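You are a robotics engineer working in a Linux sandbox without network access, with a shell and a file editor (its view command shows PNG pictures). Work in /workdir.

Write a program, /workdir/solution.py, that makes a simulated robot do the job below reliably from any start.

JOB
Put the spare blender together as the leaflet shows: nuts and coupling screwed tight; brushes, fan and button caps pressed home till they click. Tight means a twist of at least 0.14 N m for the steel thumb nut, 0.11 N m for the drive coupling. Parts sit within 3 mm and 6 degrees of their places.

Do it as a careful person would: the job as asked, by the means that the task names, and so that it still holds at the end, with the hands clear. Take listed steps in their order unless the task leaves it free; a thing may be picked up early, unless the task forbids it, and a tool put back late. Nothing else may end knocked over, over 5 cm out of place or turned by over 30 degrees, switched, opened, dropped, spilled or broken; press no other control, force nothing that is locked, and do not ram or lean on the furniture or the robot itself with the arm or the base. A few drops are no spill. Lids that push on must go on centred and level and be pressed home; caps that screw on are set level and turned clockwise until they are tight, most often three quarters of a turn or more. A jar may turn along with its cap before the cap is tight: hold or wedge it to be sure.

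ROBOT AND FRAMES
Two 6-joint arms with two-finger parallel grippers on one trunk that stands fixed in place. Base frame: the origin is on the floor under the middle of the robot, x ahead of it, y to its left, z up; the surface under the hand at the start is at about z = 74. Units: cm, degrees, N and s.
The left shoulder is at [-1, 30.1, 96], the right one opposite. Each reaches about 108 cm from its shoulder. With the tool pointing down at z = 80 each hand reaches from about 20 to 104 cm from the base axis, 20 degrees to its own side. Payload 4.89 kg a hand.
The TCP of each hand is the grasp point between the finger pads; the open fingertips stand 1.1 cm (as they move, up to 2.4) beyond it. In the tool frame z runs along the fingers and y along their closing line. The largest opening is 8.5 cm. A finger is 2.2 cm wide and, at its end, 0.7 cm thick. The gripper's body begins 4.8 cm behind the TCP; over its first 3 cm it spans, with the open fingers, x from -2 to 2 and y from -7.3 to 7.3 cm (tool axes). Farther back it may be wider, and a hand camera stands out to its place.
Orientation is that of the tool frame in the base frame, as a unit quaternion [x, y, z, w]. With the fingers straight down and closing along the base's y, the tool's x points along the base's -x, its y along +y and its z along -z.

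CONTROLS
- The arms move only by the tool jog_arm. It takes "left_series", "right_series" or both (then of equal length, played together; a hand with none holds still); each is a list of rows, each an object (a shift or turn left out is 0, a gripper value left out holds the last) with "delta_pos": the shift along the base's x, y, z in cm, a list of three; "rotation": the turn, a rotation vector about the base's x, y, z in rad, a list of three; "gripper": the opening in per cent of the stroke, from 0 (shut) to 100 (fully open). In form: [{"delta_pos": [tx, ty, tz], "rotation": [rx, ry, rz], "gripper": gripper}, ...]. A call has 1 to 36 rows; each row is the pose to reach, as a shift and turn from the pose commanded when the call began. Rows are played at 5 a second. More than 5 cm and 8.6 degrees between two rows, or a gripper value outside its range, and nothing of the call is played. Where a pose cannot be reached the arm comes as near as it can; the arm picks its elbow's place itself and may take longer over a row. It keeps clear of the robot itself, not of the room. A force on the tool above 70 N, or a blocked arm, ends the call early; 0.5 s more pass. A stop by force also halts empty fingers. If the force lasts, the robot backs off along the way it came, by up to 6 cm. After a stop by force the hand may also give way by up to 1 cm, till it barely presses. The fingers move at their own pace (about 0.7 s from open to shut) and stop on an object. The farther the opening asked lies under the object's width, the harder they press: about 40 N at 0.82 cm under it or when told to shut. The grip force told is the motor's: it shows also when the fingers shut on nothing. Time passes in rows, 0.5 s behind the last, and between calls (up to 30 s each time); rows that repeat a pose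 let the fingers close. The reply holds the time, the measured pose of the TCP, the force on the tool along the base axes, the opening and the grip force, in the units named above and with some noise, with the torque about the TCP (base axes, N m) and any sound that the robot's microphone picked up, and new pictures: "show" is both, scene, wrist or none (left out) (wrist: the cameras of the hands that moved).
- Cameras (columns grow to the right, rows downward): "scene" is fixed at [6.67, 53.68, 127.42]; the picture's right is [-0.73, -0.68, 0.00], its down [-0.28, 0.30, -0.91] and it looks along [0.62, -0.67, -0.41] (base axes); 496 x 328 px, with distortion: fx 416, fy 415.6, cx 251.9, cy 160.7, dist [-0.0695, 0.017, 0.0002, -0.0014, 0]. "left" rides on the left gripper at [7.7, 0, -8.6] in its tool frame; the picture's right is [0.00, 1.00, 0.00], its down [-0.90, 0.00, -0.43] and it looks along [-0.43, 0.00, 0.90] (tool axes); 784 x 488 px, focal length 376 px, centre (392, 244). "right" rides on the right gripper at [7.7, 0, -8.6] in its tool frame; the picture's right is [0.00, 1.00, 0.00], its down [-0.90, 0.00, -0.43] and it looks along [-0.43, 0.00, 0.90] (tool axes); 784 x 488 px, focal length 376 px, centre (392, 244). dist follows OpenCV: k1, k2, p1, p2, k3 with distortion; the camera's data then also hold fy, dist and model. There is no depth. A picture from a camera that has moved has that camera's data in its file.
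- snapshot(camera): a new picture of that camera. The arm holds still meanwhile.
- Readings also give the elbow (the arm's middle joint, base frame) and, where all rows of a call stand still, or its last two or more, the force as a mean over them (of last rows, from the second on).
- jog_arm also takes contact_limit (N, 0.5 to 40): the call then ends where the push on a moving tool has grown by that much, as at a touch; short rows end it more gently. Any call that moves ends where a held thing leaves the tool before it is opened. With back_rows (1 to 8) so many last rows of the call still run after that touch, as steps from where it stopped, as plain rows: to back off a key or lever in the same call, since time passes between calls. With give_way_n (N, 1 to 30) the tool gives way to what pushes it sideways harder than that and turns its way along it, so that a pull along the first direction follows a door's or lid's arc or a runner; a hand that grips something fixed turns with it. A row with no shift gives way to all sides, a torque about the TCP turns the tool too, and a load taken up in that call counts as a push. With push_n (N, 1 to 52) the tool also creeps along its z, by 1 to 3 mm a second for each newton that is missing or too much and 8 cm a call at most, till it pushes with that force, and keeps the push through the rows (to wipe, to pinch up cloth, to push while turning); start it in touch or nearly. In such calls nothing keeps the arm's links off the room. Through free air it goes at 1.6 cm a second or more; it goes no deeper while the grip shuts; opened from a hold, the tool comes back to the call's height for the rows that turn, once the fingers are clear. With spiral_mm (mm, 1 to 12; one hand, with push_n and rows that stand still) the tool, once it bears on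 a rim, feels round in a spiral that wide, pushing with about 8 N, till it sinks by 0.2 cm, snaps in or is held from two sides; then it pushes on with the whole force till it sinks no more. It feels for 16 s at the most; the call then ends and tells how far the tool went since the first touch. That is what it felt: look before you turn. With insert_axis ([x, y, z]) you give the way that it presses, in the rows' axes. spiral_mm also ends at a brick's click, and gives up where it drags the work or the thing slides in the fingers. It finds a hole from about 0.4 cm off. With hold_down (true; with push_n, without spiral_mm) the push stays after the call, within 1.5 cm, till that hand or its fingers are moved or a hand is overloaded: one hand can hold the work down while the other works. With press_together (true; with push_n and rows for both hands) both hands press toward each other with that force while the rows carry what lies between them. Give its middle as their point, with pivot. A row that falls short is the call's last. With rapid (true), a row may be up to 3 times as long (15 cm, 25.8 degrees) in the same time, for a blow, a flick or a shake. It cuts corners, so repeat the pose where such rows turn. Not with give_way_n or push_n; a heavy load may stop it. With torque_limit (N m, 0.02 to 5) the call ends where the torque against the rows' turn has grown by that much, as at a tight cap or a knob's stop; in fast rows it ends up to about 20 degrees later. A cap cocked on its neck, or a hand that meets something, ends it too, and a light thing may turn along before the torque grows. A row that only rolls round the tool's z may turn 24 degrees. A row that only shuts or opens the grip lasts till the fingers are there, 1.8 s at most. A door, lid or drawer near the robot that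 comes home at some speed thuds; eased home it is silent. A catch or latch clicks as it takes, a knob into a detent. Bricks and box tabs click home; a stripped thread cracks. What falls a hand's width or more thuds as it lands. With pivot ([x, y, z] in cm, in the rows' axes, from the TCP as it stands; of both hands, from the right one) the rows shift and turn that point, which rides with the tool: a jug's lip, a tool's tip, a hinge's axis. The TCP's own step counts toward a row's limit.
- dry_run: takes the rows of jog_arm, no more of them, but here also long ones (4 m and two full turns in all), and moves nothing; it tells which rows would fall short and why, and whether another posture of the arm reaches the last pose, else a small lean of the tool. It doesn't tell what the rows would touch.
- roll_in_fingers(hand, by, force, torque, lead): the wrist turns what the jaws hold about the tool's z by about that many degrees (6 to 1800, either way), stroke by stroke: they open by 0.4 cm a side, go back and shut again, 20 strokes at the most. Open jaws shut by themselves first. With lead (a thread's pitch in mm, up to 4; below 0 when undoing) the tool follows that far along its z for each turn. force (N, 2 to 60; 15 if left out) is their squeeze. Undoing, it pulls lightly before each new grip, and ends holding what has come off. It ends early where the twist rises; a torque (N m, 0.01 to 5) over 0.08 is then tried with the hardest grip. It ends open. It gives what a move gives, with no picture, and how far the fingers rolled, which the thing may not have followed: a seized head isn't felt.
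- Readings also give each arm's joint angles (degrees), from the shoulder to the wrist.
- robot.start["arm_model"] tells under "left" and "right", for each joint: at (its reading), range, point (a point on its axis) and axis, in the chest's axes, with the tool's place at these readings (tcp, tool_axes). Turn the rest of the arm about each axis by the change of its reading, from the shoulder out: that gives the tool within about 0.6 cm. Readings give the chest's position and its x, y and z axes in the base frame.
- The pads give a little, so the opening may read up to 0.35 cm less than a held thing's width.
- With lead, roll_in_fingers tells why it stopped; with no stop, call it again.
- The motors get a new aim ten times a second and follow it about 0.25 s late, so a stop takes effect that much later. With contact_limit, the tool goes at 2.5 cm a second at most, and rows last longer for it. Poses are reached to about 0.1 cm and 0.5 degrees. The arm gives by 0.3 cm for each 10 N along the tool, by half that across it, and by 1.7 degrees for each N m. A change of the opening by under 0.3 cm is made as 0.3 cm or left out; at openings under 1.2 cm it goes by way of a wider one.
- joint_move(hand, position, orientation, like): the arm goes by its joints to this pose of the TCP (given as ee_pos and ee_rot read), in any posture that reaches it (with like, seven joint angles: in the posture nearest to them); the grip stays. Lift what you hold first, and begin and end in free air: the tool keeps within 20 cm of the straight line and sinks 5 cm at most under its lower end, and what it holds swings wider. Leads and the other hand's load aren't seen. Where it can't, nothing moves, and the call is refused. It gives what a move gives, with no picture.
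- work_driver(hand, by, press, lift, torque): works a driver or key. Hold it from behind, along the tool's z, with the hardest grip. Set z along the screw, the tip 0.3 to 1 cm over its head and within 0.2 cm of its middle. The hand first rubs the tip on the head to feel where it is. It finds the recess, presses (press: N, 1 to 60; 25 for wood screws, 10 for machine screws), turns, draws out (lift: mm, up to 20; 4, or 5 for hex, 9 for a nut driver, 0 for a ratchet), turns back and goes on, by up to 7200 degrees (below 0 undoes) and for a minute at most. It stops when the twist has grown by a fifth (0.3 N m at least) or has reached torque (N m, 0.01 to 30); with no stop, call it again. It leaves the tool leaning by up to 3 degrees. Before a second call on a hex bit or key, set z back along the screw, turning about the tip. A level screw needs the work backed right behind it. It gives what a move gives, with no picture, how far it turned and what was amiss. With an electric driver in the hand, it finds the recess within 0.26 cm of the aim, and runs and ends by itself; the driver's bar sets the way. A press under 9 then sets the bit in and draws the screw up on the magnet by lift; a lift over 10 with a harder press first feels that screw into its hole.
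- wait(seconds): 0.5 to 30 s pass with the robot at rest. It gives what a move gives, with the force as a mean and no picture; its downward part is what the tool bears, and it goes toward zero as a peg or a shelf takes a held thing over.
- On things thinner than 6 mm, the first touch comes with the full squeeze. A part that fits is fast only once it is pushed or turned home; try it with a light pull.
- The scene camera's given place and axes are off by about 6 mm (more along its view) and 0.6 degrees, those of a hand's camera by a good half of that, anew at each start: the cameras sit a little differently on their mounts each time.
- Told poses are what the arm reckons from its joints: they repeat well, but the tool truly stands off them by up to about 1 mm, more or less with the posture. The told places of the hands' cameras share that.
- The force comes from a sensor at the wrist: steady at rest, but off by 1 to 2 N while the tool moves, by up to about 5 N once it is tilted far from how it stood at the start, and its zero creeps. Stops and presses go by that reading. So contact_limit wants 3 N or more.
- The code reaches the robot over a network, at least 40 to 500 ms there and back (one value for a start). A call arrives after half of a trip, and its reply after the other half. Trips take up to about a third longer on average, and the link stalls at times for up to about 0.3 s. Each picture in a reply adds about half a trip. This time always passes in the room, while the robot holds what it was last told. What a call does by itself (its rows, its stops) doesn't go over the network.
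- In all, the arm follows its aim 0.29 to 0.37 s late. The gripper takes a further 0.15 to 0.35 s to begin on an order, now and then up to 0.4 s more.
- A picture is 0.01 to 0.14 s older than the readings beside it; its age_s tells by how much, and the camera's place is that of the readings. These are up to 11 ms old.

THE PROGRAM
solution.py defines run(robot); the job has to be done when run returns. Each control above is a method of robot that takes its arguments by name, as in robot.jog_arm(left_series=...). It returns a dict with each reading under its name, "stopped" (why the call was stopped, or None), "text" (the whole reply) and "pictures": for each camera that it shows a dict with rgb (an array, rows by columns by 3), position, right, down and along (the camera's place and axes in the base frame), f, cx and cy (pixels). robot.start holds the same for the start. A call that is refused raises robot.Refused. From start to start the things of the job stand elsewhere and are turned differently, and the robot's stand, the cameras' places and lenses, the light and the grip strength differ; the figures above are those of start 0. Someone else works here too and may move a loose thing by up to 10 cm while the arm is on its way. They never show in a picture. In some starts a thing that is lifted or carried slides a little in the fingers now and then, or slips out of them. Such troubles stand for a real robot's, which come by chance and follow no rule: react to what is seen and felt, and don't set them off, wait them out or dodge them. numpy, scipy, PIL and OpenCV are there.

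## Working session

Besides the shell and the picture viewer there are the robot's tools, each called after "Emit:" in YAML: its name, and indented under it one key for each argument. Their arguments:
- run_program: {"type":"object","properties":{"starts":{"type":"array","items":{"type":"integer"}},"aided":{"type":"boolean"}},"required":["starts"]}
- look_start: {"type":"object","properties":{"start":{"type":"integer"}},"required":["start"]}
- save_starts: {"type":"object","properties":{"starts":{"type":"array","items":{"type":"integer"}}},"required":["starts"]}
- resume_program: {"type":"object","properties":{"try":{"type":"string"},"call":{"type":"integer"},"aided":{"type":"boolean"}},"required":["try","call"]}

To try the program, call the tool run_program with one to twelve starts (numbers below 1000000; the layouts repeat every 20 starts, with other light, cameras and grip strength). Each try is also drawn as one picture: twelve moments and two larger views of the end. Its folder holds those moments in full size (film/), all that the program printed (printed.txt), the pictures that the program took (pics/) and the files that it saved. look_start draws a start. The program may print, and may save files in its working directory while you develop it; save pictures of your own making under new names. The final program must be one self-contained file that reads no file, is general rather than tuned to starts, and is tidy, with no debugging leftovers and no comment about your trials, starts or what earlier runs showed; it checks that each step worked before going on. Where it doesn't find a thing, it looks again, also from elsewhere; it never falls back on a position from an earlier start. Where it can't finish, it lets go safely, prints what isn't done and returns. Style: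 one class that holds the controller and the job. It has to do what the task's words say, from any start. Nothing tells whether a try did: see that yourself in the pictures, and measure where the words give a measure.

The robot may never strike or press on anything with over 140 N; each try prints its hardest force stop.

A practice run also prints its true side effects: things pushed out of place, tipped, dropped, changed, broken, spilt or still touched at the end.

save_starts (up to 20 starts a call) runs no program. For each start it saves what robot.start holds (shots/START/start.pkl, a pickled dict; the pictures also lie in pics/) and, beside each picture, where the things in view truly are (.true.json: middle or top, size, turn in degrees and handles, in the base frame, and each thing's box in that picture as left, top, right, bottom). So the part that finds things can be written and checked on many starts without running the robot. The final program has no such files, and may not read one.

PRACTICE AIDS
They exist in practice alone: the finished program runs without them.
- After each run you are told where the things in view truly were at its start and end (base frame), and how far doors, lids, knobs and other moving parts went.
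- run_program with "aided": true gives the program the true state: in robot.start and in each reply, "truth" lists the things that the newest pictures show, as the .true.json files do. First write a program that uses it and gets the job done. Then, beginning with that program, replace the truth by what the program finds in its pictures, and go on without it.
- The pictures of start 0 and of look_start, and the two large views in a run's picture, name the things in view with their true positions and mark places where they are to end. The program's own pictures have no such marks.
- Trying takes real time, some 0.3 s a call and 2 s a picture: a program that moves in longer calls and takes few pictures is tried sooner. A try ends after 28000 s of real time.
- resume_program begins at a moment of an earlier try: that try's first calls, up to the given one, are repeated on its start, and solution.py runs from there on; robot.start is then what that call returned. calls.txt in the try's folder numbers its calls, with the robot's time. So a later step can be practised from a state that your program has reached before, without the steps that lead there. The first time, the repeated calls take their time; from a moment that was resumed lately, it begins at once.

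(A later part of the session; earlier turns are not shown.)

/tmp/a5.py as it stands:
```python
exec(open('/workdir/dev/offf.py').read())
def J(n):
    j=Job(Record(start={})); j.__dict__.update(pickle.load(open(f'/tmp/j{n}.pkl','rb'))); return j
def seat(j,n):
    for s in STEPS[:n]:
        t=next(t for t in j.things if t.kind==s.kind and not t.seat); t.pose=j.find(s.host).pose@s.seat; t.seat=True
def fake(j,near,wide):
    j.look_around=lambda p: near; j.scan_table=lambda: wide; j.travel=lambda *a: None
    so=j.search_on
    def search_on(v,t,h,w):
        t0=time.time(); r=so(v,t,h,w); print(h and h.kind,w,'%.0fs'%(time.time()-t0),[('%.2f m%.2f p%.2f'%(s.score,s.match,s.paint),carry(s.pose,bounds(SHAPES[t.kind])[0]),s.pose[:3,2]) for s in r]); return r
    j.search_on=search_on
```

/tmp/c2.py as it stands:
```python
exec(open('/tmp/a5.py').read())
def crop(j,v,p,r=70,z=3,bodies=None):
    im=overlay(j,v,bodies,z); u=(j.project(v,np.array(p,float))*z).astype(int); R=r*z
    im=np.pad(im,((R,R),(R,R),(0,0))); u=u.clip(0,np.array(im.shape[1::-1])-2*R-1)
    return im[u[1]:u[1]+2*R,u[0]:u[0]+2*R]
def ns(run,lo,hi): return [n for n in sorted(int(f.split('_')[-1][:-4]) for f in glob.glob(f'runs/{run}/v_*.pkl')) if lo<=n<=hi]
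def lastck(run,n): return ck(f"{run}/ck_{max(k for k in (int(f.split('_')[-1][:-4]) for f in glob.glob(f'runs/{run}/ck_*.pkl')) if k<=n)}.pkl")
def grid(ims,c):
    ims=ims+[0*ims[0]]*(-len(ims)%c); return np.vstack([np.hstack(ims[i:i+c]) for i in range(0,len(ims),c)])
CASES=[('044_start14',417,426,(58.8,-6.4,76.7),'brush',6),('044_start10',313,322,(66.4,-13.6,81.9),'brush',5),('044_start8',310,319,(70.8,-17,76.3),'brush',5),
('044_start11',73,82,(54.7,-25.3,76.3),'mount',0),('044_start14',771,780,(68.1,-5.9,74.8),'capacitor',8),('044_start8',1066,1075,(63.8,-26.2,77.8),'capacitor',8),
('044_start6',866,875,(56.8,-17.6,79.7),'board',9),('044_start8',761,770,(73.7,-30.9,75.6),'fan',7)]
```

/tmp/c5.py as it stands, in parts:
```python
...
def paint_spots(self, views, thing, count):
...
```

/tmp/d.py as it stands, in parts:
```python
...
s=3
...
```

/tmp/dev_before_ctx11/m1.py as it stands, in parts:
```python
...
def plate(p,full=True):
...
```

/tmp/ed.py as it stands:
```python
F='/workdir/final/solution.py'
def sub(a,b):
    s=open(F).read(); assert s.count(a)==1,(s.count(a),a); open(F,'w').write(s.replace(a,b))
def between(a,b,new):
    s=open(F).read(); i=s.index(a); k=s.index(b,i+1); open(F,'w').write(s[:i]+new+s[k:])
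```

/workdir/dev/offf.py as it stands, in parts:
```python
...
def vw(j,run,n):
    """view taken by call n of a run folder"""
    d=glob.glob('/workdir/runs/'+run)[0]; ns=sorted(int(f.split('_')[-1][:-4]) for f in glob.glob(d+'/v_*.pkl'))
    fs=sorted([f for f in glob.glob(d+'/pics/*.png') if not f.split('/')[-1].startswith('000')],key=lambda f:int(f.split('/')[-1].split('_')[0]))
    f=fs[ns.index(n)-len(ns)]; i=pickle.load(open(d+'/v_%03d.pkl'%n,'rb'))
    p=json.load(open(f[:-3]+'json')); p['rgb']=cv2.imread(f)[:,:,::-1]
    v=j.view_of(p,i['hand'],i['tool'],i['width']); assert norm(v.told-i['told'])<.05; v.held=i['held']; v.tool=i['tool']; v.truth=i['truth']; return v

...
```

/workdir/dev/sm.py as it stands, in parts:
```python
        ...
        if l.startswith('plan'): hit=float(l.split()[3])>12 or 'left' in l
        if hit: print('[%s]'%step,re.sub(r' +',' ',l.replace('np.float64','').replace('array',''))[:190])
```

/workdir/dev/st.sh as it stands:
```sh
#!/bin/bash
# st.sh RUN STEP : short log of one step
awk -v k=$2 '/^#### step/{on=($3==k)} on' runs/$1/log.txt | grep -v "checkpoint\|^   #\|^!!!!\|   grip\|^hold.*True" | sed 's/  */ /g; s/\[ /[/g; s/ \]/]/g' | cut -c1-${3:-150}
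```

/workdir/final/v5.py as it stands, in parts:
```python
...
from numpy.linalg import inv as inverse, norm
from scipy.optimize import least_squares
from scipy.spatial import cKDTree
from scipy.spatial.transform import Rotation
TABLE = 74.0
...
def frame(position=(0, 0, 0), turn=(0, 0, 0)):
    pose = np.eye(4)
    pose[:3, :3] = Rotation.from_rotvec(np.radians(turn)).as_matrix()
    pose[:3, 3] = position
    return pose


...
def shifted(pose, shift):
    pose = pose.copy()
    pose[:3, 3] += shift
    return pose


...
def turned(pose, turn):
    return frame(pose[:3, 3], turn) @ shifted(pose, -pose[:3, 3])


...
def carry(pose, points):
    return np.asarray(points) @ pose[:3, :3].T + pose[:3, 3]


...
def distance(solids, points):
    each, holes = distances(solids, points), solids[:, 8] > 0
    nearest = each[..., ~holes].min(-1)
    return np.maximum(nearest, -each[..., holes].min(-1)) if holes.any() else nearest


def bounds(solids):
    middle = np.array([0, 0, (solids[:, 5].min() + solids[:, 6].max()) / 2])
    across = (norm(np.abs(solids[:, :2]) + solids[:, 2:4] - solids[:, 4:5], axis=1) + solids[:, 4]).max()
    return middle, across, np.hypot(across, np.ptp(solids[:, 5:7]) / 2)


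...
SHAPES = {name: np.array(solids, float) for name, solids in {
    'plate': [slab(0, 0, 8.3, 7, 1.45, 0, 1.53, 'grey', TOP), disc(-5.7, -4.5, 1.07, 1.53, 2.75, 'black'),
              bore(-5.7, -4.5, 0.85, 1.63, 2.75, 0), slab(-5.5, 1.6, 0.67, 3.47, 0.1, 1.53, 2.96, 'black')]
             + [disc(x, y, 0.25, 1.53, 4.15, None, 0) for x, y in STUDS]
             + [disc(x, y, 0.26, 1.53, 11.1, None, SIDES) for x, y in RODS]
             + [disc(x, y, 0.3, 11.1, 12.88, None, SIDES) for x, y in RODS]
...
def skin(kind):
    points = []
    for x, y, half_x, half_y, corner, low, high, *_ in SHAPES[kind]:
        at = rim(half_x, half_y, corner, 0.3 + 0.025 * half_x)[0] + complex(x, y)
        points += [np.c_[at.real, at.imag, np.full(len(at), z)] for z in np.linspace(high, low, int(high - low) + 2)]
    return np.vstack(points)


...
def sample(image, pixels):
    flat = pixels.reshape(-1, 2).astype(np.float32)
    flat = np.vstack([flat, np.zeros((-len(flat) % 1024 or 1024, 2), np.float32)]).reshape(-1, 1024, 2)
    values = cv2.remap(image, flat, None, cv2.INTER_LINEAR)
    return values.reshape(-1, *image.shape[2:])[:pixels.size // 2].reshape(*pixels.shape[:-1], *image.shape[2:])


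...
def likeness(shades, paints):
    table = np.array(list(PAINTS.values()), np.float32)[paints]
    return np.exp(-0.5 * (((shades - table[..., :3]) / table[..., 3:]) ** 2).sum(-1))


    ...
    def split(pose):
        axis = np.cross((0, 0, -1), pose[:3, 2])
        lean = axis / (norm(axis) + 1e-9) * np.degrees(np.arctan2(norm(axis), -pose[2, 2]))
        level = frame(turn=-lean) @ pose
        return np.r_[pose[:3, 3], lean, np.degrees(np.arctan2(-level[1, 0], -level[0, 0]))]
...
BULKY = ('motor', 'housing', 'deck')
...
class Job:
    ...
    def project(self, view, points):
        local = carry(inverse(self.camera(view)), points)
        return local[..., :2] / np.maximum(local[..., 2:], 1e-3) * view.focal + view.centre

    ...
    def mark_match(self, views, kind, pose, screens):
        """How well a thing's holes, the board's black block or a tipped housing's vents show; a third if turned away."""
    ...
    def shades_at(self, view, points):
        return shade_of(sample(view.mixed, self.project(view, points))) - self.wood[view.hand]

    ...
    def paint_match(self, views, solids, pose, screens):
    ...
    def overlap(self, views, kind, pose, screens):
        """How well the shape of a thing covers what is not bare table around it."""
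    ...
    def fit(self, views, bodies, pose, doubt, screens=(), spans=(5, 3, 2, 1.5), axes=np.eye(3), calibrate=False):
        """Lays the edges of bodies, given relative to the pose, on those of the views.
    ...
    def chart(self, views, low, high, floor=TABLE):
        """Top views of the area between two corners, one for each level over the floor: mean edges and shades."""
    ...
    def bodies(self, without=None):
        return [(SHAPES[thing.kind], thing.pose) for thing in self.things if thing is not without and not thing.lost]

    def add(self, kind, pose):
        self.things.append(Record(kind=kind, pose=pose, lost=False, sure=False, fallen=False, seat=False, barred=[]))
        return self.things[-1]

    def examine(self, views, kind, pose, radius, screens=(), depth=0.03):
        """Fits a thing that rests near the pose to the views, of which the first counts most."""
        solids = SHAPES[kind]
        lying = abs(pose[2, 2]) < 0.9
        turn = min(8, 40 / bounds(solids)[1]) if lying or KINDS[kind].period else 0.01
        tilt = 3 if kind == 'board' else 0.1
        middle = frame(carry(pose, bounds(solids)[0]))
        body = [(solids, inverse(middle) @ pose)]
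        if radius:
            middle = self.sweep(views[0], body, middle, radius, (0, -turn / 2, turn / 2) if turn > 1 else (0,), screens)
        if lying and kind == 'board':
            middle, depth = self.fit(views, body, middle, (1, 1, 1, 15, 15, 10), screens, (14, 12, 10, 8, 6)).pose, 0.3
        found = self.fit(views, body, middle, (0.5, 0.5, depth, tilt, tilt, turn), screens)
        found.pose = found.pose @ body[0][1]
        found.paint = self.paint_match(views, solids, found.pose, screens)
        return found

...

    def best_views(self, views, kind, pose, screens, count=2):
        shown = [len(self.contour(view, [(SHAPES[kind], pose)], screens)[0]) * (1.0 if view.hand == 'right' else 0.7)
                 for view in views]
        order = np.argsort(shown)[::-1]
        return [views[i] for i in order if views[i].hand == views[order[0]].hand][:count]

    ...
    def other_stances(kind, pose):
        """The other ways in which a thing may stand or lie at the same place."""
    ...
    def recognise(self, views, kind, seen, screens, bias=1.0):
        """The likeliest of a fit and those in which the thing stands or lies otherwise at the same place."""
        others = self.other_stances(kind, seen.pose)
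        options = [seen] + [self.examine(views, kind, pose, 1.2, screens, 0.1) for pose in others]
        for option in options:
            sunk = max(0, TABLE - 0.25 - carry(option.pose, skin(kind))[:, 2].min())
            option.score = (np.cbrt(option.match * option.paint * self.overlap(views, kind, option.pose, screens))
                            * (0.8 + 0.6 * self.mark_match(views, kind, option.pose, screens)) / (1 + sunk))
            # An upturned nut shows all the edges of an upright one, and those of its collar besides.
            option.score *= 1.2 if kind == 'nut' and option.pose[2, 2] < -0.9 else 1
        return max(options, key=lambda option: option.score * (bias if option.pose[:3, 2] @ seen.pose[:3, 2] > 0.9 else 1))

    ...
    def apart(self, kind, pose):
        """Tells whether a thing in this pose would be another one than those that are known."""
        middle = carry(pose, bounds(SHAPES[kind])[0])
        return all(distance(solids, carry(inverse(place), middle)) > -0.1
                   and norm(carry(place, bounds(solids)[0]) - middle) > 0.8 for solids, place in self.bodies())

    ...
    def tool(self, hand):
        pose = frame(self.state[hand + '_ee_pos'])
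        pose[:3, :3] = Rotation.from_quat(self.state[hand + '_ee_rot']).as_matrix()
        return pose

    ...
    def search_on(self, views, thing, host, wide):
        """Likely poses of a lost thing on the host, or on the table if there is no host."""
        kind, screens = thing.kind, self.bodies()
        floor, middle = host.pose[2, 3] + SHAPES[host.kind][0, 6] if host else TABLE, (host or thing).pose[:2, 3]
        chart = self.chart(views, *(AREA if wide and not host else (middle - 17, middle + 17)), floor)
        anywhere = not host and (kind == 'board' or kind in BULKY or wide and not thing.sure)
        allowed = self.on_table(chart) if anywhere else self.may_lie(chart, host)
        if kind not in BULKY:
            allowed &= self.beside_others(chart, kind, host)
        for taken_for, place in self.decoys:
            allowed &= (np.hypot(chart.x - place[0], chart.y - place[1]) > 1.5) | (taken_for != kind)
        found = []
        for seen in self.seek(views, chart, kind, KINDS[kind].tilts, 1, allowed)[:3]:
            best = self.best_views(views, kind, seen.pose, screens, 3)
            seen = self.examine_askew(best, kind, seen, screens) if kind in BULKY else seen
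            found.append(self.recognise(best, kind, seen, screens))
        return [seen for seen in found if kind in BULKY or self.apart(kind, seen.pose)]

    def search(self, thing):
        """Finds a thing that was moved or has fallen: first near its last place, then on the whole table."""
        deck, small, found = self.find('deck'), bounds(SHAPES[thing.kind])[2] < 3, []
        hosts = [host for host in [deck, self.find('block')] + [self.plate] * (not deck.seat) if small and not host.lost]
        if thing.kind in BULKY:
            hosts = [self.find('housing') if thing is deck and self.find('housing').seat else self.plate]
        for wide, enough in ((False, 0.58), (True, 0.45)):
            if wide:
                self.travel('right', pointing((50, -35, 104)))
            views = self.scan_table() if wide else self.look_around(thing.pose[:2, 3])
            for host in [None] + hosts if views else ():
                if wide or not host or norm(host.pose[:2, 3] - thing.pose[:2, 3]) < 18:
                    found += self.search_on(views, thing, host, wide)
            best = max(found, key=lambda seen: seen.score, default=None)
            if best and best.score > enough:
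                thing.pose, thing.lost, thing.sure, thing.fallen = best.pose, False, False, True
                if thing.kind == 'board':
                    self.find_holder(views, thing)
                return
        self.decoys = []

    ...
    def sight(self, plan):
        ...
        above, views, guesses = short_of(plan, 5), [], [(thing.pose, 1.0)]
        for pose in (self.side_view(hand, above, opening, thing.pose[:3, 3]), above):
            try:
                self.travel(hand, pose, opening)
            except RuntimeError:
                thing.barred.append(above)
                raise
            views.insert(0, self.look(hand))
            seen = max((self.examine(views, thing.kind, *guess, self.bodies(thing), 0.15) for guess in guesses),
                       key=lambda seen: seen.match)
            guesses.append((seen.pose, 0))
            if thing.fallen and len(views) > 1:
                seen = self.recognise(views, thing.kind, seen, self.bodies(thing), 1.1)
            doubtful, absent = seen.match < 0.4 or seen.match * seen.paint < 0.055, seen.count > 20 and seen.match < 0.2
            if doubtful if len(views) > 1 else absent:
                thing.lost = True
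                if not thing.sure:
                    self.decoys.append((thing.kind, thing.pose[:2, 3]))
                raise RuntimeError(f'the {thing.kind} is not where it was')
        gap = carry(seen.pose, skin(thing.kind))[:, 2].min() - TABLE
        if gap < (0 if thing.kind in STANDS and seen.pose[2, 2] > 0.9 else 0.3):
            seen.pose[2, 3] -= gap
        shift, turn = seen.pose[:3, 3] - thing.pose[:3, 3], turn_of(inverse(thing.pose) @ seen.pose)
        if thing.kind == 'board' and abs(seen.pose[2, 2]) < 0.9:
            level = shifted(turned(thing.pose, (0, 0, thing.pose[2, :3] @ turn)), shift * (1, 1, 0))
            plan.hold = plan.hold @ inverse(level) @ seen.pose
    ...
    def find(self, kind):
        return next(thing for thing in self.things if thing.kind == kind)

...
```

```bash
cd /workdir; dev/st.sh 044_start14 8 170 | tail -22; dev/st.sh 044_start8 5 170 | tail -22;  dev/st.sh 044_start11 0 120 | tail -12
```

```text
search capacitor False [69.79 -4.32 74.71] [-0.58 -0.82 -0.]
 TRUTH [([68.8, -5.6, 74.8], 90, 147.0)]
plan capacitor right 8.46 makeshift [44.3 -22.91 74.98] #809
seen [69.59 -4.19 74.78] [-0.2 0.13 0.06] True
plan capacitor right 9.19 [43. -22. 74.] #829
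seen [41.42 -22.73 74.77] [-2.88 0.18 -0.] False
plan capacitor right 45.08 [39.41 -22. 74.79] #833
seen [41.05 -22.4 74.77] [-0.36 0.33 0.] True
plan capacitor right 19.18 [39. -8. 74.] #858
seen [39.34 -21.65 74.78] [-0.07 0.35 0.] True
plan capacitor right 2.76 [53.26 -26.61 75.6] #874
seen [38.95 -7.99 77.17] [-0.05 0.01 3.17] False
plan capacitor left 53.60 [37.41 -22. 74.79] #879
seen [39.15 -7.84 77.17] [0.2 0.15 -0.] True
MISHAP capacitor the left hand fell short #889
MISHAP capacitor the left hand fell short #890
MISHAP capacitor the left hand fell short #891
plan capacitor left 15.85 [38. -9. 74.] #896
seen [39.98 -20.92 74.78] [-0.14 -0.04 0.] True
MISHAP capacitor the capacitor is not in the fingers #909
RESULT 8 capacitor FAIL
 TRUTH [([39.0, -21.8, 74.8], 90, -46.0)]
seen [70.76 -18.49 76.28] [-0.04 -0.06 0.06] True
MISHAP brush the fingers met something over the brush #426
search brush False [70.77 -18.43 76.25] [-0.03 1. -0.]
 TRUTH [([57.3, -29.7, 74.7], 90, 165.0), ([70.8, -17.0, 76.3], 90, 0.0)]
plan brush right 22.97 makeshift [40.66 -23.09 74.86] #473
seen [70.79 -18.4 76.1] [0.02 0.02 -0.15] True
MISHAP brush the fingers met something over the brush #483
search brush False [70.79 -18.42 76.18] [-0.02 1. -0.]
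 TRUTH [([57.3, -29.7, 74.7], 90, 165.0), ([70.8, -17.0, 76.3], 90, 0.0)]
MISHAP brush no hand can get at the brush #528
search brush False [70.76 -18.42 76.25] [-0.01 1. -0.]
 TRUTH [([57.3, -29.7, 74.7], 90, 165.0), ([70.8, -17.0, 76.3], 90, 0.0)]
plan brush right 25.88 [68.67 -7.9 75.21] #573
seen [70.77 -18.43 76.29] [0.02 -0.01 0.04] True
MISHAP brush the fingers met something over the brush #583
search brush False [70.75 -18.41 76.24] [-0.02 1. -0.]
 TRUTH [([57.3, -29.7, 74.7], 90, 165.0), ([70.8, -17.0, 76.3], 90, 0.0)]
plan brush right 30.52 [68.66 -3.1 75.21] #630
seen [70.74 -18.47 76.28] [-0.01 -0.06 0.04] True
MISHAP brush the fingers met something over the brush #638
RESULT 5 brush FAIL
 TRUTH [([57.3, -29.7, 74.7], 90, 165.0), ([70.8, -17.0, 76.3], 90, 0.0)]
MISHAP mount no hand can get at the mount #98
search mount False [54.92 -25.98 76.21] [-0.25 0.97 -0.]
 TRUTH [([54.7, -25.3, 76.3], 90, 115.0), ([68.6, -0.9, 74.7], 0, 92.0), ([43.7, 6.1, 74.7], 0, -1.0), ([52.4, 18.1, 74.
MISHAP mount no hand can get at the mount #106
search mount False [54.99 -25.95 76.32] [-0.33 0.94 -0.]
 TRUTH [([54.7, -25.3, 76.3], 90, 115.0), ([68.6, -0.9, 74.7], 0, 92.0), ([43.7, 6.1, 74.7], 0, -1.0), ([52.4, 18.1, 74.
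MISHAP mount no hand can get at the mount #114
search mount False [54.48 -24.65 76.22] [0.32 -0.95 0.]
 TRUTH [([54.7, -25.3, 76.3], 90, 115.0), ([68.6, -0.9, 74.7], 0, 92.0), ([43.7, 6.1, 74.7], 0, -1.0), ([52.4, 18.1, 74.
MISHAP mount no hand can get at the mount #122
RESULT 0 mount FAIL
 TRUTH [([54.7, -25.3, 76.3], 90, 115.0), ([68.6, -0.9, 74.7], 0, 92.0), ([43.7, 6.1, 74.7], 0, -1.0), ([52.4, 18.1, 74.
```

```bash
cd /workdir; cat > /tmp/e1.py <<'E'
exec(open('/tmp/ed.py').read())
sub("from scipy.optimize import least_squares\n","from scipy.ndimage import gaussian_filter\nfrom scipy.optimize import least_squares\n")
sub("""        self.things.append(Record(kind=kind, pose=pose, lost=False, sure=False, fallen=False, seat=False, barred=[]))
""","""        self.things.append(Record(kind=kind, pose=pose, lost=False, sure=False, fallen=False, askew=False, seat=False,
                                  barred=[]))
""")
sub("""    def examine(self, views, kind, pose, radius, screens=(), depth=0.03):""","""    def examine(self, views, kind, pose, radius, screens=(), depth=0.03, askew=False):""")
sub("""        tilt = 3 if kind == 'board' else 0.1
""","""        tilt = 8 if askew else 3 if kind == 'board' else 0.1
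""")
sub("""        found = self.fit(views, body, middle, (0.5, 0.5, depth, tilt, tilt, turn), screens)
        found.pose = found.pose @ body[0][1]
""","""        found = self.fit(views, body, middle, (0.5, 0.5, depth, tilt, tilt, max(turn, tilt * askew)), screens)
        found.pose, found.askew = found.pose @ body[0][1], askew
""")
sub("""    def best_views(self""",'''    def examine_anyhow(self, views, kind, point, screens):
        """Fits a thing that may rest near a point in any attitude: by guesses at large, then around the best one."""
        middle, _, size = bounds(SHAPES[kind])
        body, best, merit = [(SHAPES[kind], frame(-middle))], frame(point), 0
        for number, (shift, turn) in enumerate(np.random.default_rng(0).normal(size=(90, 2, 3))):
            guess = frame(point, 120 * turn) if number < 65 else turned(best, 12 * turn)
            found = self.fit(views, body, shifted(guess, 0.2 * size * shift), (0.6, 0.6, 0.6, 20, 20, 20), screens,
                             (12, 9, 6, 4, 3, 2))
            if found.match > merit:
                pose = found.pose @ body[0][1]
                found.match *= self.paint_match(views, SHAPES[kind], pose, screens) * self.resting(kind, pose, screens)
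            if found.match > merit:
                best, merit = found.pose, found.match
        return self.examine(views, kind, best @ body[0][1], 0, screens, 0.3, True)

    @staticmethod
    def clearance(kind, pose, screens):
        """The gap between a thing and the table or the nearest other thing; below zero where it would be in them."""
        points = carry(pose, skin(kind))
        return min([points[:, 2].min() - TABLE] + [distance(solids, carry(inverse(place), points)).min()
                                                   for solids, place in screens if norm((place - pose)[:3, 3]) < 22])

    def resting(self, kind, pose, screens):
        """One for a pose in which a thing touches others, less where it floats or is sunk into them."""
        return 1 / (1 + max(0, abs(self.clearance(kind, pose, screens)) - 0.25))

    def rate(self, views, kind, seen, screens):
        height = carry(seen.pose, skin(kind))[:, 2].min() - TABLE
        cover = max(self.overlap(views, kind, seen.pose, screens), 0.7 * (height > 0.4 and kind not in BULKY))
        marks, sunk = self.mark_match(views, kind, seen.pose, screens), max(0, -0.25 - height)
        seen.score = np.cbrt(seen.match * seen.paint * cover) * (0.8 + 0.6 * marks) / (1 + sunk)
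        # An upturned nut shows all the edges of an upright one, and those of its collar besides.
        seen.score *= 1.2 if kind == 'nut' and seen.pose[2, 2] < -0.9 else 1
        return seen

    def best_views(self''')
between("""        others = self.other_stances(kind, seen.pose)
""","""        return max(options, key=lambda option: option.score * (bias""","""        others = [self.examine(views, kind, pose, 1.2, screens, 0.1) for pose in self.other_stances(kind, seen.pose)]
        options = [self.rate(views, kind, option, screens) for option in [seen] + others]
""")
sub("""        for taken_for, place in self.decoys:
            allowed &= (np.hypot(chart.x - place[0], chart.y - place[1]) > 1.5) | (taken_for != kind)
""","""        for decoy in (decoy.pose for decoy in self.decoys if decoy.kind == kind and not decoy.askew):
            allowed &= np.hypot(chart.x - decoy[0, 3], chart.y - decoy[1, 3]) > 1.5
""")
sub("self.decoys.append((thing.kind, thing.pose[:2, 3]))","self.decoys.append(Record(**vars(thing)))")
sub("""    def search(self, thing):""",'''    def paint_spots(self, views, kind, around):
        """The places around a point, at any height and clear of known things, where a thing's paint shows most."""
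        solids = SHAPES[kind]
        paint = int(solids[(solids[:, 2] * solids[:, 3] * (solids[:, 6] - solids[:, 5])).argmax(), 9])
        grid = np.moveaxis(np.mgrid[-11:11:0.4, -11:11:0.4, 0.5:15:0.4], 0, -1) + (*around, TABLE)
        clear = np.array([sample(view.clear, self.project(view, grid)) > 127 for view in views])
        votes = sum(likeness(self.shades_at(view, grid), paint) * shown for view, shown in zip(views, clear))
        score = gaussian_filter(votes / np.maximum(clear.sum(0), 3), 1)
        grid, score = grid[score > 0.3], score[score > 0.3]
        for others, pose in self.bodies():
            score[distance(others, carry(inverse(pose), grid)) < (1 if others is solids else 0.1)] = 0
        for _ in range(3):
            if score.any():
                yield grid[score.argmax()]
                score[norm(grid - grid[score.argmax()], axis=1) < 2.5] = 0

    def search_askew(self, views, kind, around):
        """Likely poses of a lost thing that leans on others; they count less, since a free fit comes easier."""
        screens, found = self.bodies(), []
        decoys = [decoy.pose for decoy in self.decoys if decoy.kind == kind and decoy.askew]
        for point in self.paint_spots(views, kind, around):
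            best = self.best_views(views, kind, frame(point), screens, 4)
            seen = self.rate(best, kind, self.examine_anyhow(best, kind, point, screens), screens)
            seen.score *= 0.92 * self.resting(kind, seen.pose, screens)
            new = self.apart(kind, seen.pose) and all(norm((seen.pose - decoy)[:3, 3]) > 1.5 for decoy in decoys)
            if seen.match > 0.55 and new:
                found.append(seen)
        return found

    def search(self, thing):''')
sub("""            best = max(found, key=lambda seen: seen.score, default=None)
            if best and best.score > enough:
                thing.pose, thing.lost, thing.sure, thing.fallen = best.pose, False, False, True
""","""            best = max(found, key=lambda seen: seen.score, default=Record(score=0, pose=thing.pose))
            if views and best.score < 0.75 and thing.kind not in BULKY:
                found += self.search_askew(views, thing.kind, (best if wide else thing).pose[:2, 3])
                best = max([best] + found, key=lambda seen: seen.score)
            if best.score > enough:
                thing.pose, thing.askew, thing.lost, thing.sure, thing.fallen = best.pose, best.askew, False, False, True
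""")
sub("""            seen = max((self.examine(views, thing.kind, *guess, self.bodies(thing), 0.15) for guess in guesses),
                       key=lambda seen: seen.match)
            guesses.append((seen.pose, 0))
            if thing.fallen and len(views) > 1:
""","""            seen = max((self.examine(views, thing.kind, *guess, self.bodies(thing), 0.15, thing.askew) for guess in guesses),
                       key=lambda seen: seen.match)
            guesses.append((seen.pose, 0))
            if thing.fallen and not thing.askew and len(views) > 1:
""")
E
python3 /tmp/e1.py; cat >> dev/offf.py <<'E'

_ck2=ck
def ck(path):
    j=_ck2(path)
    for t in j.things: t.askew=getattr(t,'askew',False)
    j.decoys=[d for d in j.decoys if not isinstance(d,tuple)]
    return j
E
cat > /tmp/c6.py <<'E'
exec(open('/tmp/c2.py').read())
MORE=[('044_start15',444,453,(55.6,-35,74.7),'fan',7),('044_start6',592,601,(77,-21.6,74.7),'fan',7),('044_start7',547,556,(46.4,-18.3,74.7),'fan',7),('044_start6',476,485,(64.8,-2.7,75.4),'brush',6)]
sel=[int(a) for a in sys.argv[1:]]
for i,(run,lo,hi,p,k,_) in enumerate(CASES+MORE):
    if i not in sel: continue
    j=lastck(run,lo+1); vs=[vw(j,run,n) for n in ns(run,lo,hi)][:4]; t=next(t for t in j.things if t.kind==k and t.fallen); t.lost=True
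    print('==',i,run,k,p); fake(j,vs,[])
    sa=j.search_askew
    def f(v,kind,a):
        t0=time.time(); r=sa(v,kind,a); print('askew %.0fs'%(time.time()-t0),[('%.2f m%.2f p%.2f'%(s.score,s.match,s.paint),carry(s.pose,bounds(SHAPES[kind])[0]),s.pose[:3,2]) for s in r]); return r
    j.search_askew=f
    j.search(t); print('->',t.lost,t.askew,carry(t.pose,bounds(SHAPES[k])[0]),t.pose[:3,2])
    del j.search_askew,j.search_on,j.look_around,j.scan_table,j.travel
    pickle.dump({k:v for k,v in j.__dict__.items() if k not in('robot','state')},open('/tmp/jc%d.pkl'%i,'wb'))
E
(python3 /tmp/c6.py 0 1 2 3 4 5 > /tmp/o1.txt 2>&1 &  python3 /tmp/c6.py 6 7 8 9 10 11 > /tmp/o2.txt 2>&1; wait); cat /tmp/o1.txt /tmp/o2.txt | sed 's/array//g; s/  */ /g' | cut -c1-330
```

```text
== 0 044_start14 brush (58.8, -6.4, 76.7)
None False 0s []
block False 6s [('0.60 m0.46 p0.67', ([58.8, -6.5, 76.6]), ([ 0.04, 1. , -0. ])), ('0.59 m0.46 p0.64', ([58.79, -6.51, 76.61]), ([ 0.05, 1. , -0. ])), ('0.51 m0.35 p0.54', ([59.5 , -5.77, 76.8 ]), ([-1. , 0.03, -0. ]))]
plate False 7s [('0.44 m0.27 p0.45', ([ 53.54, -17.68, 76.92]), ([ 0., -0., -1.])), ('0.29 m0.28 p0.13', ([ 52.02, -26.56, 76.21]), ([-1. , -0.03, -0. ])), ('0.33 m0.28 p0.19', ([ 53.01, -26.72, 76.1 ]), ([-0.93, -0.37, 0. ]))]
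askew 17s []
-> False False [58.8 -6.5 76.6] [ 0.04 1. -0. ]
== 1 044_start10 brush (66.4, -13.6, 81.9)
None False 6s []
block False 6s [('0.23 m0.16 p0.11', ([63.93, 2.77, 76.58]), ([0.34, 0.94, 0. ])), ('0.19 m0.19 p0.05', ([63.7 , -4.42, 77.32]), ([ 0., 0., -1.])), ('0.20 m0.26 p0.05', ([63.62, -3.91, 76.52]), ([ 0.99, -0.15, -0. ]))]
plate False 6s [('0.31 m0.24 p0.17', ([ 58.04, -20.95, 76.96]), ([ 0., 0., -1.])), ('0.31 m0.24 p0.19', ([ 58. , -21.18, 76.2 ]), ([-0.93, -0.37, 0. ])), ('0.28 m0.24 p0.13', ([ 66.12, -20.51, 76.92]), ([-0., -0., -1.]))]
askew 5s [('0.62 m0.73 p0.62', ([ 66.44, -13.54, 82. ]), ([ 0.11, -0.14, 0.98]))]
-> False True [ 66.44 -13.54 82. ] [ 0.11 -0.14 0.98]
== 2 044_start8 brush (70.8, -17, 76.3)
None False 5s []
block False 6s [('0.20 m0.21 p0.06', ([67.95, -8.35, 76.49]), ([-0.06, 1. , 0. ])), ('0.23 m0.25 p0.07', ([68.6 , -3.25, 76.47]), ([ 1. , -0.04, 0. ])), ('0.21 m0.17 p0.08', ([69.12, -7.03, 76.55]), ([0.51, 0.86, 0. ]))]
plate False 8s [('0.62 m0.52 p0.65', ([ 70.75, -16.91, 76.23]), ([-0.02, 1. , -0. ])), ('0.60 m0.50 p0.61', ([ 70.74, -16.93, 76.22]), ([-0.01, 1. , -0. ])), ('0.62 m0.52 p0.65', ([ 70.75, -16.91, 76.23]), ([-0.03, 1. , -0. ]))]
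askew 7s []
-> False False [ 70.75 -16.91 76.23] [-0.02 1. -0. ]
== 3 044_start11 mount (54.7, -25.3, 76.3)
None False 0s []
plate False 4s [('0.74 m0.81 p0.72', ([ 54.67, -25.42, 76.34]), ([-0.91, -0.41, 0. ])), ('0.75 m0.76 p0.72', ([ 54.67, -25.41, 76.33]), ([-0.91, -0.42, -0. ]))]
askew 13s [('0.67 m0.78 p0.70', ([ 54.71, -25.39, 76.31]), ([0.91, 0.41, 0.08])), ('0.69 m0.78 p0.70', ([ 54.65, -25.42, 76.35]), ([-0.91, -0.4 , 0.04]))]
-> False False [ 54.67 -25.41 76.33] [-0.91 -0.42 -0. ]
== 4 044_start14 capacitor (68.1, -5.9, 74.8)
None False 7s [('0.66 m0.58 p0.69', ([68.08, -5.99, 74.74]), ([-0.91, -0.42, 0. ])), ('0.66 m0.58 p0.69', ([68.08, -5.99, 74.74]), ([-0.91, -0.42, 0. ])), ('0.66 m0.58 p0.69', ([68.08, -5.99, 74.73]), ([-0.91, -0.42, 0. ]))]
block False 5s [('0.45 m0.37 p0.36', ([58.09, -9.06, 77.49]), ([-0., 0., 1.])), ('0.36 m0.17 p0.39', ([58.05, -4.37, 77.5 ]), ([-0., 0., 1.])), ('0.41 m0.43 p0.23', ([58.17, -8.21, 76.55]), ([-0., -1., 0.]))]
plate False 6s [('0.42 m0.26 p0.39', ([ 53.58, -26.52, 77.11]), ([-0., -0., 1.])), ('0.41 m0.17 p0.58', ([ 50.97, -19.06, 77.11]), ([-0., 0., 1.])), ('0.39 m0.15 p0.55', ([ 50.99, -16.52, 77.11]), ([-0., -0., 1.]))]
askew 18s [('0.60 m0.59 p0.66', ([68.02, -6.02, 74.72]), ([-0.91, -0.41, 0.08])), ('0.60 m0.60 p0.66', ([68.02, -6.02, 74.71]), ([-0.91, -0.41, 0.08]))]
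-> False False [68.08 -5.99 74.73] [-0.91 -0.42 0. ]
== 5 044_start8 capacitor (63.8, -26.2, 77.8)
None False 7s [('0.33 m0.28 p0.42', ([ 71.75, -30.51, 75.75]), ([ 0., -0., 1.])), ('0.32 m0.28 p0.39', ([ 72.05, -31.49, 75.59]), ([-0., -0., 1.])), ('0.29 m0.24 p0.29', ([ 75.1 , -29.65, 75.59]), ([ 0., -0., 1.]))]
plate False 6s [('0.56 m0.33 p0.75', ([ 63.5 , -26.19, 77.09]), ([-0., -0., -1.])), ('0.58 m0.36 p0.78', ([ 63.53, -26.2 , 77.12]), ([-0., -0., -1.])), ('0.39 m0.20 p0.42', ([ 61.38, -20.21, 77.11]), ([0., 0., 1.]))]
askew 17s [('0.67 m0.75 p0.75', ([ 63.72, -26.13, 77.71]), ([0.43, 0.29, 0.86])), ('0.67 m0.75 p0.74', ([ 63.72, -26.13, 77.73]), ([0.43, 0.28, 0.86]))]
-> False True [ 63.72 -26.13 77.71] [0.43 0.29 0.86]
== 6 044_start6 board (56.8, -17.6, 79.7)
None False 2s [('0.18 m0.21 p0.49', ([ 57.29, -18.29, 76.94]), ([-0.06, 0.09, 0.99])), ('0.22 m0.40 p0.07', ([ 52.39, -21.09, 76.95]), ([ 0.14, -0.03, 0.99])), ('0.14 m0.39 p0.07', ([ 59.58, -26.8 , 76.95]), ([-0.01, 0.05, 1. ]))]
askew 24s [('0.64 m0.76 p0.64', ([ 56.96, -17.93, 79.87]), ([-0.28, 0.33, 0.9 ])), ('0.64 m0.76 p0.64', ([ 56.96, -17.93, 79.87]), ([-0.28, 0.33, 0.9 ])), ('0.64 m0.76 p0.64', ([ 56.96, -17.93, 79.87]), ([-0.28, 0.33, 0.9 ]))]
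-> False True [ 56.96 -17.93 79.87] [-0.28 0.33 0.9 ]
== 7 044_start8 fan (73.7, -30.9, 75.6)
None False 8s [('0.57 m0.29 p0.66', ([ 73.75, -31.05, 74.93]), ([0., 0., 1.])), ('0.57 m0.29 p0.66', ([ 73.76, -31.04, 74.92]), ([0., 0., 1.])), ('0.13 m0.24 p0.10', ([ 90.2 , -34.14, 76.7 ]), ([ 1. , -0.03, -0. ]))]
block False 7s [('0.42 m0.37 p0.28', ([67.07, -7.1 , 78.6 ]), ([ 1. , -0.02, 0. ])), ('0.37 m0.42 p0.18', ([69.96, -8.15, 78.64]), ([-0.99, 0.1 , -0. ])), ('0.34 m0.18 p0.32', ([68.12, -8.2 , 78.54]), ([-1. , -0.08, -0. ]))]
plate False 9s [('0.60 m0.52 p0.59', ([ 61.34, -20.76, 78.23]), ([ 1. , 0.01, -0. ])), ('0.60 m0.58 p0.53', ([ 75.2 , -21.91, 78.23]), ([1. , 0.09, 0. ])), ('0.57 m0.51 p0.53', ([ 61.5 , -26.33, 78.23]), ([ 1. , 0.02, -0. ]))]
askew 24s [('0.88 m0.66 p0.73', ([ 73.66, -30.79, 75.65]), ([-0.01, -0.37, 0.93]))]
-> False True [ 73.66 -30.79 75.65] [-0.01 -0.37 0.93]
== 8 044_start15 fan (55.6, -35, 74.7)
None False 6s [('0.83 m0.90 p0.34', ([ 55.49, -34.98, 74.69]), ([ 0., -0., -1.])), ('0.83 m0.90 p0.34', ([ 55.49, -34.97, 74.71]), ([ 0., -0., -1.])), ('0.34 m0.29 p0.30', ([ 55.22, -34.68, 74.71]), ([-0., -0., -1.]))]
plate False 8s [('0.69 m0.73 p0.60', ([ 56.17, -16.12, 78.21]), ([1., 0., 0.])), ('0.64 m0.66 p0.56', ([ 56.19, -20.27, 78.23]), ([1., 0., 0.])), ('0.61 m0.59 p0.55', ([ 56.21, -13.38, 78.22]), ([ 1. , -0.02, 0. ]))]
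-> False False [ 55.49 -34.98 74.69] [ 0. -0. -1.]
== 9 044_start6 fan (77, -21.6, 74.7)
None False 7s [('0.86 m0.88 p0.47', ([ 76.91, -21.54, 74.62]), ([ 0., -0., -1.])), ('0.47 m0.28 p0.69', ([83.34, -6.1 , 76.61]), ([0.88, 0.47, 0. ])), ('0.86 m0.88 p0.47', ([ 76.91, -21.54, 74.62]), ([ 0., -0., -1.]))]
block False 7s [('0.43 m0.41 p0.29', ([57.41, -7.44, 78.61]), ([ 1. , -0.02, 0. ])), ('0.41 m0.32 p0.31', ([58.45, -8.15, 78.61]), ([-1. , -0.02, -0. ])), ('0.43 m0.35 p0.32', ([57.64, -7.15, 78.63]), ([ 1. , -0.06, 0. ]))]
plate False 7s [('0.66 m0.77 p0.60', ([ 65.31, -22.48, 78.23]), ([1., 0., 0.])), ('0.57 m0.70 p0.38', ([ 52.93, -20.95, 78.23]), ([-1., -0., 0.])), ('0.61 m0.50 p0.65', ([ 57.85, -21.04, 78.22]), ([ 1. , -0.01, 0. ]))]
-> False False [ 76.91 -21.54 74.62] [ 0. -0. -1.]
== 10 044_start7 fan (46.4, -18.3, 74.7)
None False 5s [('0.94 m0.93 p0.48', ([ 46.35, -18.31, 74.65]), ([ 0., -0., -1.])), ('0.94 m0.93 p0.48', ([ 46.35, -18.31, 74.62]), ([ 0., -0., -1.])), ('0.32 m0.31 p0.34', ([ 47.78, -18.69, 74.63]), ([ 0., -0., 1.]))]
plate False 8s [('0.50 m0.37 p0.40', ([ 58.49, -14.55, 78.17]), ([ 1. , -0.03, 0. ])), ('0.50 m0.30 p0.49', ([ 55.96, -16.63, 78.14]), ([-1. , 0.03, 0. ])), ('0.45 m0.34 p0.51', ([ 58.26, -21.82, 76.24]), ([-0., 0., 1.]))]
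-> False False [ 46.35 -18.31 74.65] [ 0. -0. -1.]
== 11 044_start6 brush (64.8, -2.7, 75.4)
None False 5s [('0.62 m0.65 p0.48', ([64.75, -2.69, 75.36]), ([ 0., 0., -1.])), ('0.62 m0.65 p0.48', ([64.75, -2.69, 75.36]), ([ 0., 0., -1.])), ('0.61 m0.66 p0.45', ([64.76, -2.69, 75.33]), ([ 0., 0., -1.]))]
block False 4s [('0.21 m0.12 p0.11', ([58. , -8.67, 76.54]), ([-0.5 , -0.87, 0. ])), ('0.18 m0.17 p0.05', ([58.58, -3.29, 76.54]), ([ 1. , -0.06, 0. ]))]
plate False 6s [('0.47 m0.37 p0.41', ([ 53.75, -17.57, 76.91]), ([ 0., -0., -1.])), ('0.35 m0.32 p0.19', ([ 52.06, -25.62, 76.21]), ([-1. , -0.06, 0. ])), ('0.32 m0.24 p0.19', ([ 53.53, -26.06, 76.91]), ([ 0., -0., -1.]))]
askew 11s [('0.57 m0.66 p0.46', ([64.76, -2.68, 75.34]), ([ 0.01, 0. , -1. ]))]
-> False False [64.75 -2.69 75.36] [ 0. 0. -1.]
```

```bash
cd /workdir; cat > /tmp/c7.py <<'E'
exec(open('/tmp/c2.py').read())
MORE=[('044_start15',444,453,(55.6,-35,74.7),'fan',7),('044_start6',592,601,(77,-21.6,74.7),'fan',7),('044_start7',547,556,(46.4,-18.3,74.7),'fan',7),('044_start6',476,485,(64.8,-2.7,75.4),'brush',6)]
sel=[int(a) for a in sys.argv[1:]]
for i,(run,lo,hi,p,k,_) in enumerate(CASES+MORE):
    if i not in sel: continue
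    j=lastck(run,lo+1); vs=[vw(j,run,n) for n in ns(run,lo,hi)][:4]; t=next(t for t in j.things if t.kind==k and t.fallen); t.lost=True
    for s in j.search_on(vs,t,j.plate,False)+j.search_on(vs,t,j.find('deck'),False):
        print(i,'%.2f m%.2f p%.2f k%.2f'%(s.score,s.match,s.paint,j.mark_match(vs,k,s.pose,j.bodies())),s.count,carry(inverse(j.plate.pose)@s.pose,bounds(SHAPES[k])[0]),s.pose[:3,2],'%.2f'%j.clearance(k,s.pose,j.bodies()))
E
(python3 /tmp/c7.py 7 8 2 > /tmp/o1.txt 2>&1 &  python3 /tmp/c7.py 9 10 3 > /tmp/o2.txt 2>&1; wait); cat /tmp/o1.txt /tmp/o2.txt | sed 's/array//g; s/  */ /g' | cut -c1-330
```

```text
2 0.62 m0.52 p0.65 k0.33 85 [1.78 5.07 2.23] [-0.02 1. -0. ] 0.04
2 0.60 m0.50 p0.61 k0.33 77 [1.77 5.05 2.22] [-0.01 1. -0. ] 0.04
2 0.62 m0.52 p0.65 k0.33 85 [1.78 5.07 2.23] [-0.03 1. -0. ] 0.04
2 0.33 m0.20 p0.27 k0.33 82 [ 6.05 -29.6 1.3 ] [ 0.97 -0.24 0. ] 0.05
2 0.40 m0.23 p0.39 k0.33 71 [ 8.17 -30.14 1.21] [-0.99 0.17 -0. ] -0.04
2 0.39 m0.26 p0.32 k0.33 79 [ 6.41 -29.75 1.18] [ 0.97 -0.24 -0. ] -0.16
7 0.60 m0.52 p0.59 k0.33 137 [-7.57 1.24 4.23] [ 1. 0.01 -0. ] -0.28
7 0.60 m0.58 p0.53 k0.33 119 [6.28 0.03 4.23] [1. 0.09 0. ] -0.07
7 0.57 m0.51 p0.53 k0.33 133 [-7.44 -4.33 4.23] [ 1. 0.02 -0. ] 0.00
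7 0.41 m0.27 p0.33 k0.39 233 [ 7.34 -23.8 1.13] [-0. 0. -1.] -0.16
7 0.35 m0.28 p0.33 k0.13 134 [ 7.53 -32.74 1.21] [-0. -0. 1.] -0.06
7 0.41 m0.36 p0.31 k0.28 205 [ 7.6 -23.81 1.1 ] [-0. 0. 1.] -0.18
8 0.69 m0.73 p0.60 k0.33 166 [-7.77 0.88 4.21] [1. 0. 0.] -0.09
8 0.64 m0.66 p0.56 k0.33 166 [-7.75 -3.28 4.23] [1. 0. 0.] 0.00
8 0.61 m0.59 p0.55 k0.33 163 [-7.74 3.61 4.22] [ 1. -0.02 0. ] -0.00
8 0.33 m0.24 p0.30 k0.14 122 [ 14.62 -34.4 3.25] [ 0.5 -0.87 0. ] -0.03
8 0.36 m0.26 p0.25 k0.33 121 [ 16.07 -28.45 3.28] [-0.94 -0.34 -0. ] -0.15
8 0.34 m0.37 p0.19 k0.23 143 [ 11.51 -28.55 1.26] [-0. 0. -1.] -0.00
3 0.74 m0.81 p0.72 k0.39 110 [-4.32 -3.34 2.34] [-0.91 -0.41 0. ] -0.02
3 0.75 m0.76 p0.72 k0.39 105 [-4.31 -3.34 2.33] [-0.91 -0.42 -0. ] -0.01
9 0.66 m0.77 p0.60 k0.32 166 [ 6.36 -0.54 4.23] [1. 0. 0.] 0.00
9 0.57 m0.70 p0.38 k0.33 130 [-6.02 1.02 4.23] [-1. -0. 0.] -0.67
9 0.61 m0.50 p0.65 k0.33 155 [-1.1 0.92 4.22] [ 1. -0.01 0. ] -0.23
9 0.44 m0.27 p0.43 k0.33 139 [ 4.9 -26.07 3.23] [ 1. 0.01 -0. ] -0.05
9 0.45 m0.30 p0.34 k0.48 220 [ 6.64 -24.37 1.11] [ 0. 0. -1.] -0.15
9 0.40 m0.30 p0.35 k0.27 137 [ 6.82 -33.27 1.27] [-0. 0. 1.] -0.05
10 0.50 m0.37 p0.40 k0.43 249 [-5.54 2.42 4.17] [ 1. -0.03 0. ] -0.62
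10 0.50 m0.30 p0.49 k0.45 250 [-8.06 0.32 4.14] [-1. 0.03 0. ] -0.30
10 0.45 m0.34 p0.51 k0.16 313 [-5.72 -4.85 2.24] [-0. 0. 1.] -0.11
10 0.34 m0.20 p0.34 k0.24 143 [ 7.14 -35.9 1.31] [ 0. -0. -1.] -0.09
10 0.42 m0.34 p0.39 k0.22 132 [ 6.85 -35.32 1.32] [0. 0. 1.] -0.01
10 0.44 m0.28 p0.32 k0.50 200 [ 6.6 -26.39 1.21] [ 0. -0. -1.] -0.09
```

```bash
cd /workdir; for r in 6 7 8 10 11 14 15; do for s in 12 14 15; do dev/st.sh 044_start$r $s | grep -m1 "^DROP" | sed "s/^/$r /"; done; done | awk '{print $1,$3,$NF}' | tr '\n' ';'; cat > /tmp/c8.py <<'E'
exec(open('/tmp/c2.py').read())
import re
def drops(run):
    for l in open(f'runs/{run}/log.txt'):
        if l.startswith('DROP'): yield l.split()[1],int(l.split('#')[-1])
for r in sys.argv[1:]:
    run='044_start'+r; done=set()
    for k,n in drops(run):
        if k not in ('fan','nut','seal','coupling') or k in done: continue
        done.add(k); j=lastck(run,n+2); vs=[vw(j,run,m) for m in ns(run,n+1,n+11)][:4]
        if len(vs)<3 or min(v.tool[2,3] for v in vs)<95: continue
        t=next(t for t in j.things if t.kind==k and t.fallen); t.lost=True
        word={'nut':'thumb nut'}.get(k,k)
        tr=[(x['centre'],x.get('tilt',0)) for x in vs[-1].truth or [] if word in x['name']]
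        print(r,k,tr,[('%.2f m%.2f p%.2f'%(s.score,s.match,s.paint),carry(s.pose,bounds(SHAPES[k])[0]).round(1),round(s.pose[2,2],2)) for s in j.search_askew(vs,k,t.pose[:2,3])],flush=True)
E
(python3 /tmp/c8.py 6 7 8 > /tmp/o1.txt 2>&1 &  python3 /tmp/c8.py 10 11 14 15 > /tmp/o2.txt 2>&1; wait); echo; cat /tmp/o1.txt /tmp/o2.txt | sed 's/array//g; s/np.float64//g; s/  */ /g' | cut -c1-330
```

```text
6 nut #1261;6 seal #1612;6 coupling #1681;7 nut #963;7 seal #1204;7 coupling #1494;8 nut #1645;8 seal #1843;8 coupling #1903;10 nut #1067;10 seal #1228;10 coupling #1291;14 nut #1115;14 seal #1310;14 coupling #1389;15 nut #922;15 seal #1086;15 coupling #1355;
6 fan [([77.0, -21.6, 74.7], 180)] []
6 seal [([59.4, 13.6, 74.4], 0)] [('1.02 m0.88 p0.82', ([59.3, 13.6, 74.4]), (1.0)), ('1.01 m0.87 p0.82', ([59.3, 13.6, 74.4]), (-1.0))]
6 coupling [([58.1, -43.4, 75.5], 84)] []
7 fan [([46.4, -18.3, 74.7], 180)] []
7 nut [([57.1, -25.8, 75.0], 0), ([59.0, -39.4, 75.0], 0)] [('0.83 m0.73 p0.73', ([ 57.3, -25.7, 75. ]), (0.96))]
7 seal [([45.6, 15.1, 75.2], 90)] [('0.51 m0.76 p0.55', ([ 57. , -11.3, 75.7]), (0.98)), ('0.60 m0.62 p0.63', ([ 55.1, -15.5, 81.7]), (-0.16))]
7 coupling [([55.8, -46.2, 75.5], 84)] [('0.54 m0.55 p0.69', ([ 55.9, -46.3, 75.3]), (0.18)), ('0.55 m0.56 p0.70', ([ 55.9, -46.3, 75.3]), (0.18))]
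8 fan [([73.7, -30.9, 75.6], 21)] [('0.88 m0.66 p0.73', ([ 73.7, -30.8, 75.6]), (0.93))]
8 nut [([68.6, -56.2, 75.0], 0), ([58.7, -47.1, 75.0], 0)] [('0.88 m0.77 p0.74', ([ 58.7, -47.2, 74.9]), (0.99)), ('0.88 m0.78 p0.73', ([ 58.7, -47.2, 74.9]), (0.99))]
8 seal [([68.8, 6.9, 74.4], 180)] [('1.00 m0.87 p0.84', ([68.7, 7. , 74.4]), (-1.0)), ('1.01 m0.88 p0.84', ([68.7, 7. , 74.4]), (-1.0))]
8 coupling [([61.3, -21.7, 86.4], 0)] [('0.60 m0.58 p0.69', ([ 61.3, -21.7, 86.4]), (1.0))]
10 nut [([41.0, -44.2, 75.0], 0), ([66.2, -42.3, 75.0], 0)] []
10 seal [([59.7, 10.1, 74.4], 0)] [('1.02 m0.87 p0.86', ([59.7, 10.2, 74.5]), (-1.0)), ('1.02 m0.87 p0.86', ([59.7, 10.2, 74.5]), (-1.0))]
10 coupling [([57.4, -29.2, 75.5], 84)] [('0.60 m0.56 p0.64', ([ 57.4, -29.1, 75.5]), (0.12)), ('0.60 m0.56 p0.64', ([ 57.4, -29.1, 75.5]), (0.12))]
14 nut [([71.3, -16.8, 75.0], 0), ([53.9, -47.4, 75.0], 90)] []
14 seal [([59.1, -0.1, 74.4], 180)] [('0.98 m0.83 p0.87', ([59.2, -0.2, 74.3]), (-1.0)), ('0.99 m0.83 p0.87', ([59.2, -0.2, 74.3]), (-1.0)), ('0.69 m0.76 p0.81', ([ 59.1, -15.9, 77. ]), (0.47))]
15 fan [([55.6, -35.0, 74.7], 179)] [('0.48 m0.58 p0.58', ([ 61.4, -16.5, 79.9]), (-0.27)), ('0.54 m0.56 p0.57', ([ 62.4, -18.1, 80.5]), (0.27))]
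15 nut [([82.7, -35.2, 75.0], 0), ([79.6, -29.1, 75.0], 0)] []
15 seal [([51.9, -0.5, 74.4], 0)] [('0.77 m0.87 p0.50', ([ 64.5, -14.9, 86.4]), (0.93)), ('0.80 m0.89 p0.50', ([ 64.5, -14.9, 86.4]), (-0.93))]
15 coupling [([78.3, -22.9, 75.0], 0)] []
```

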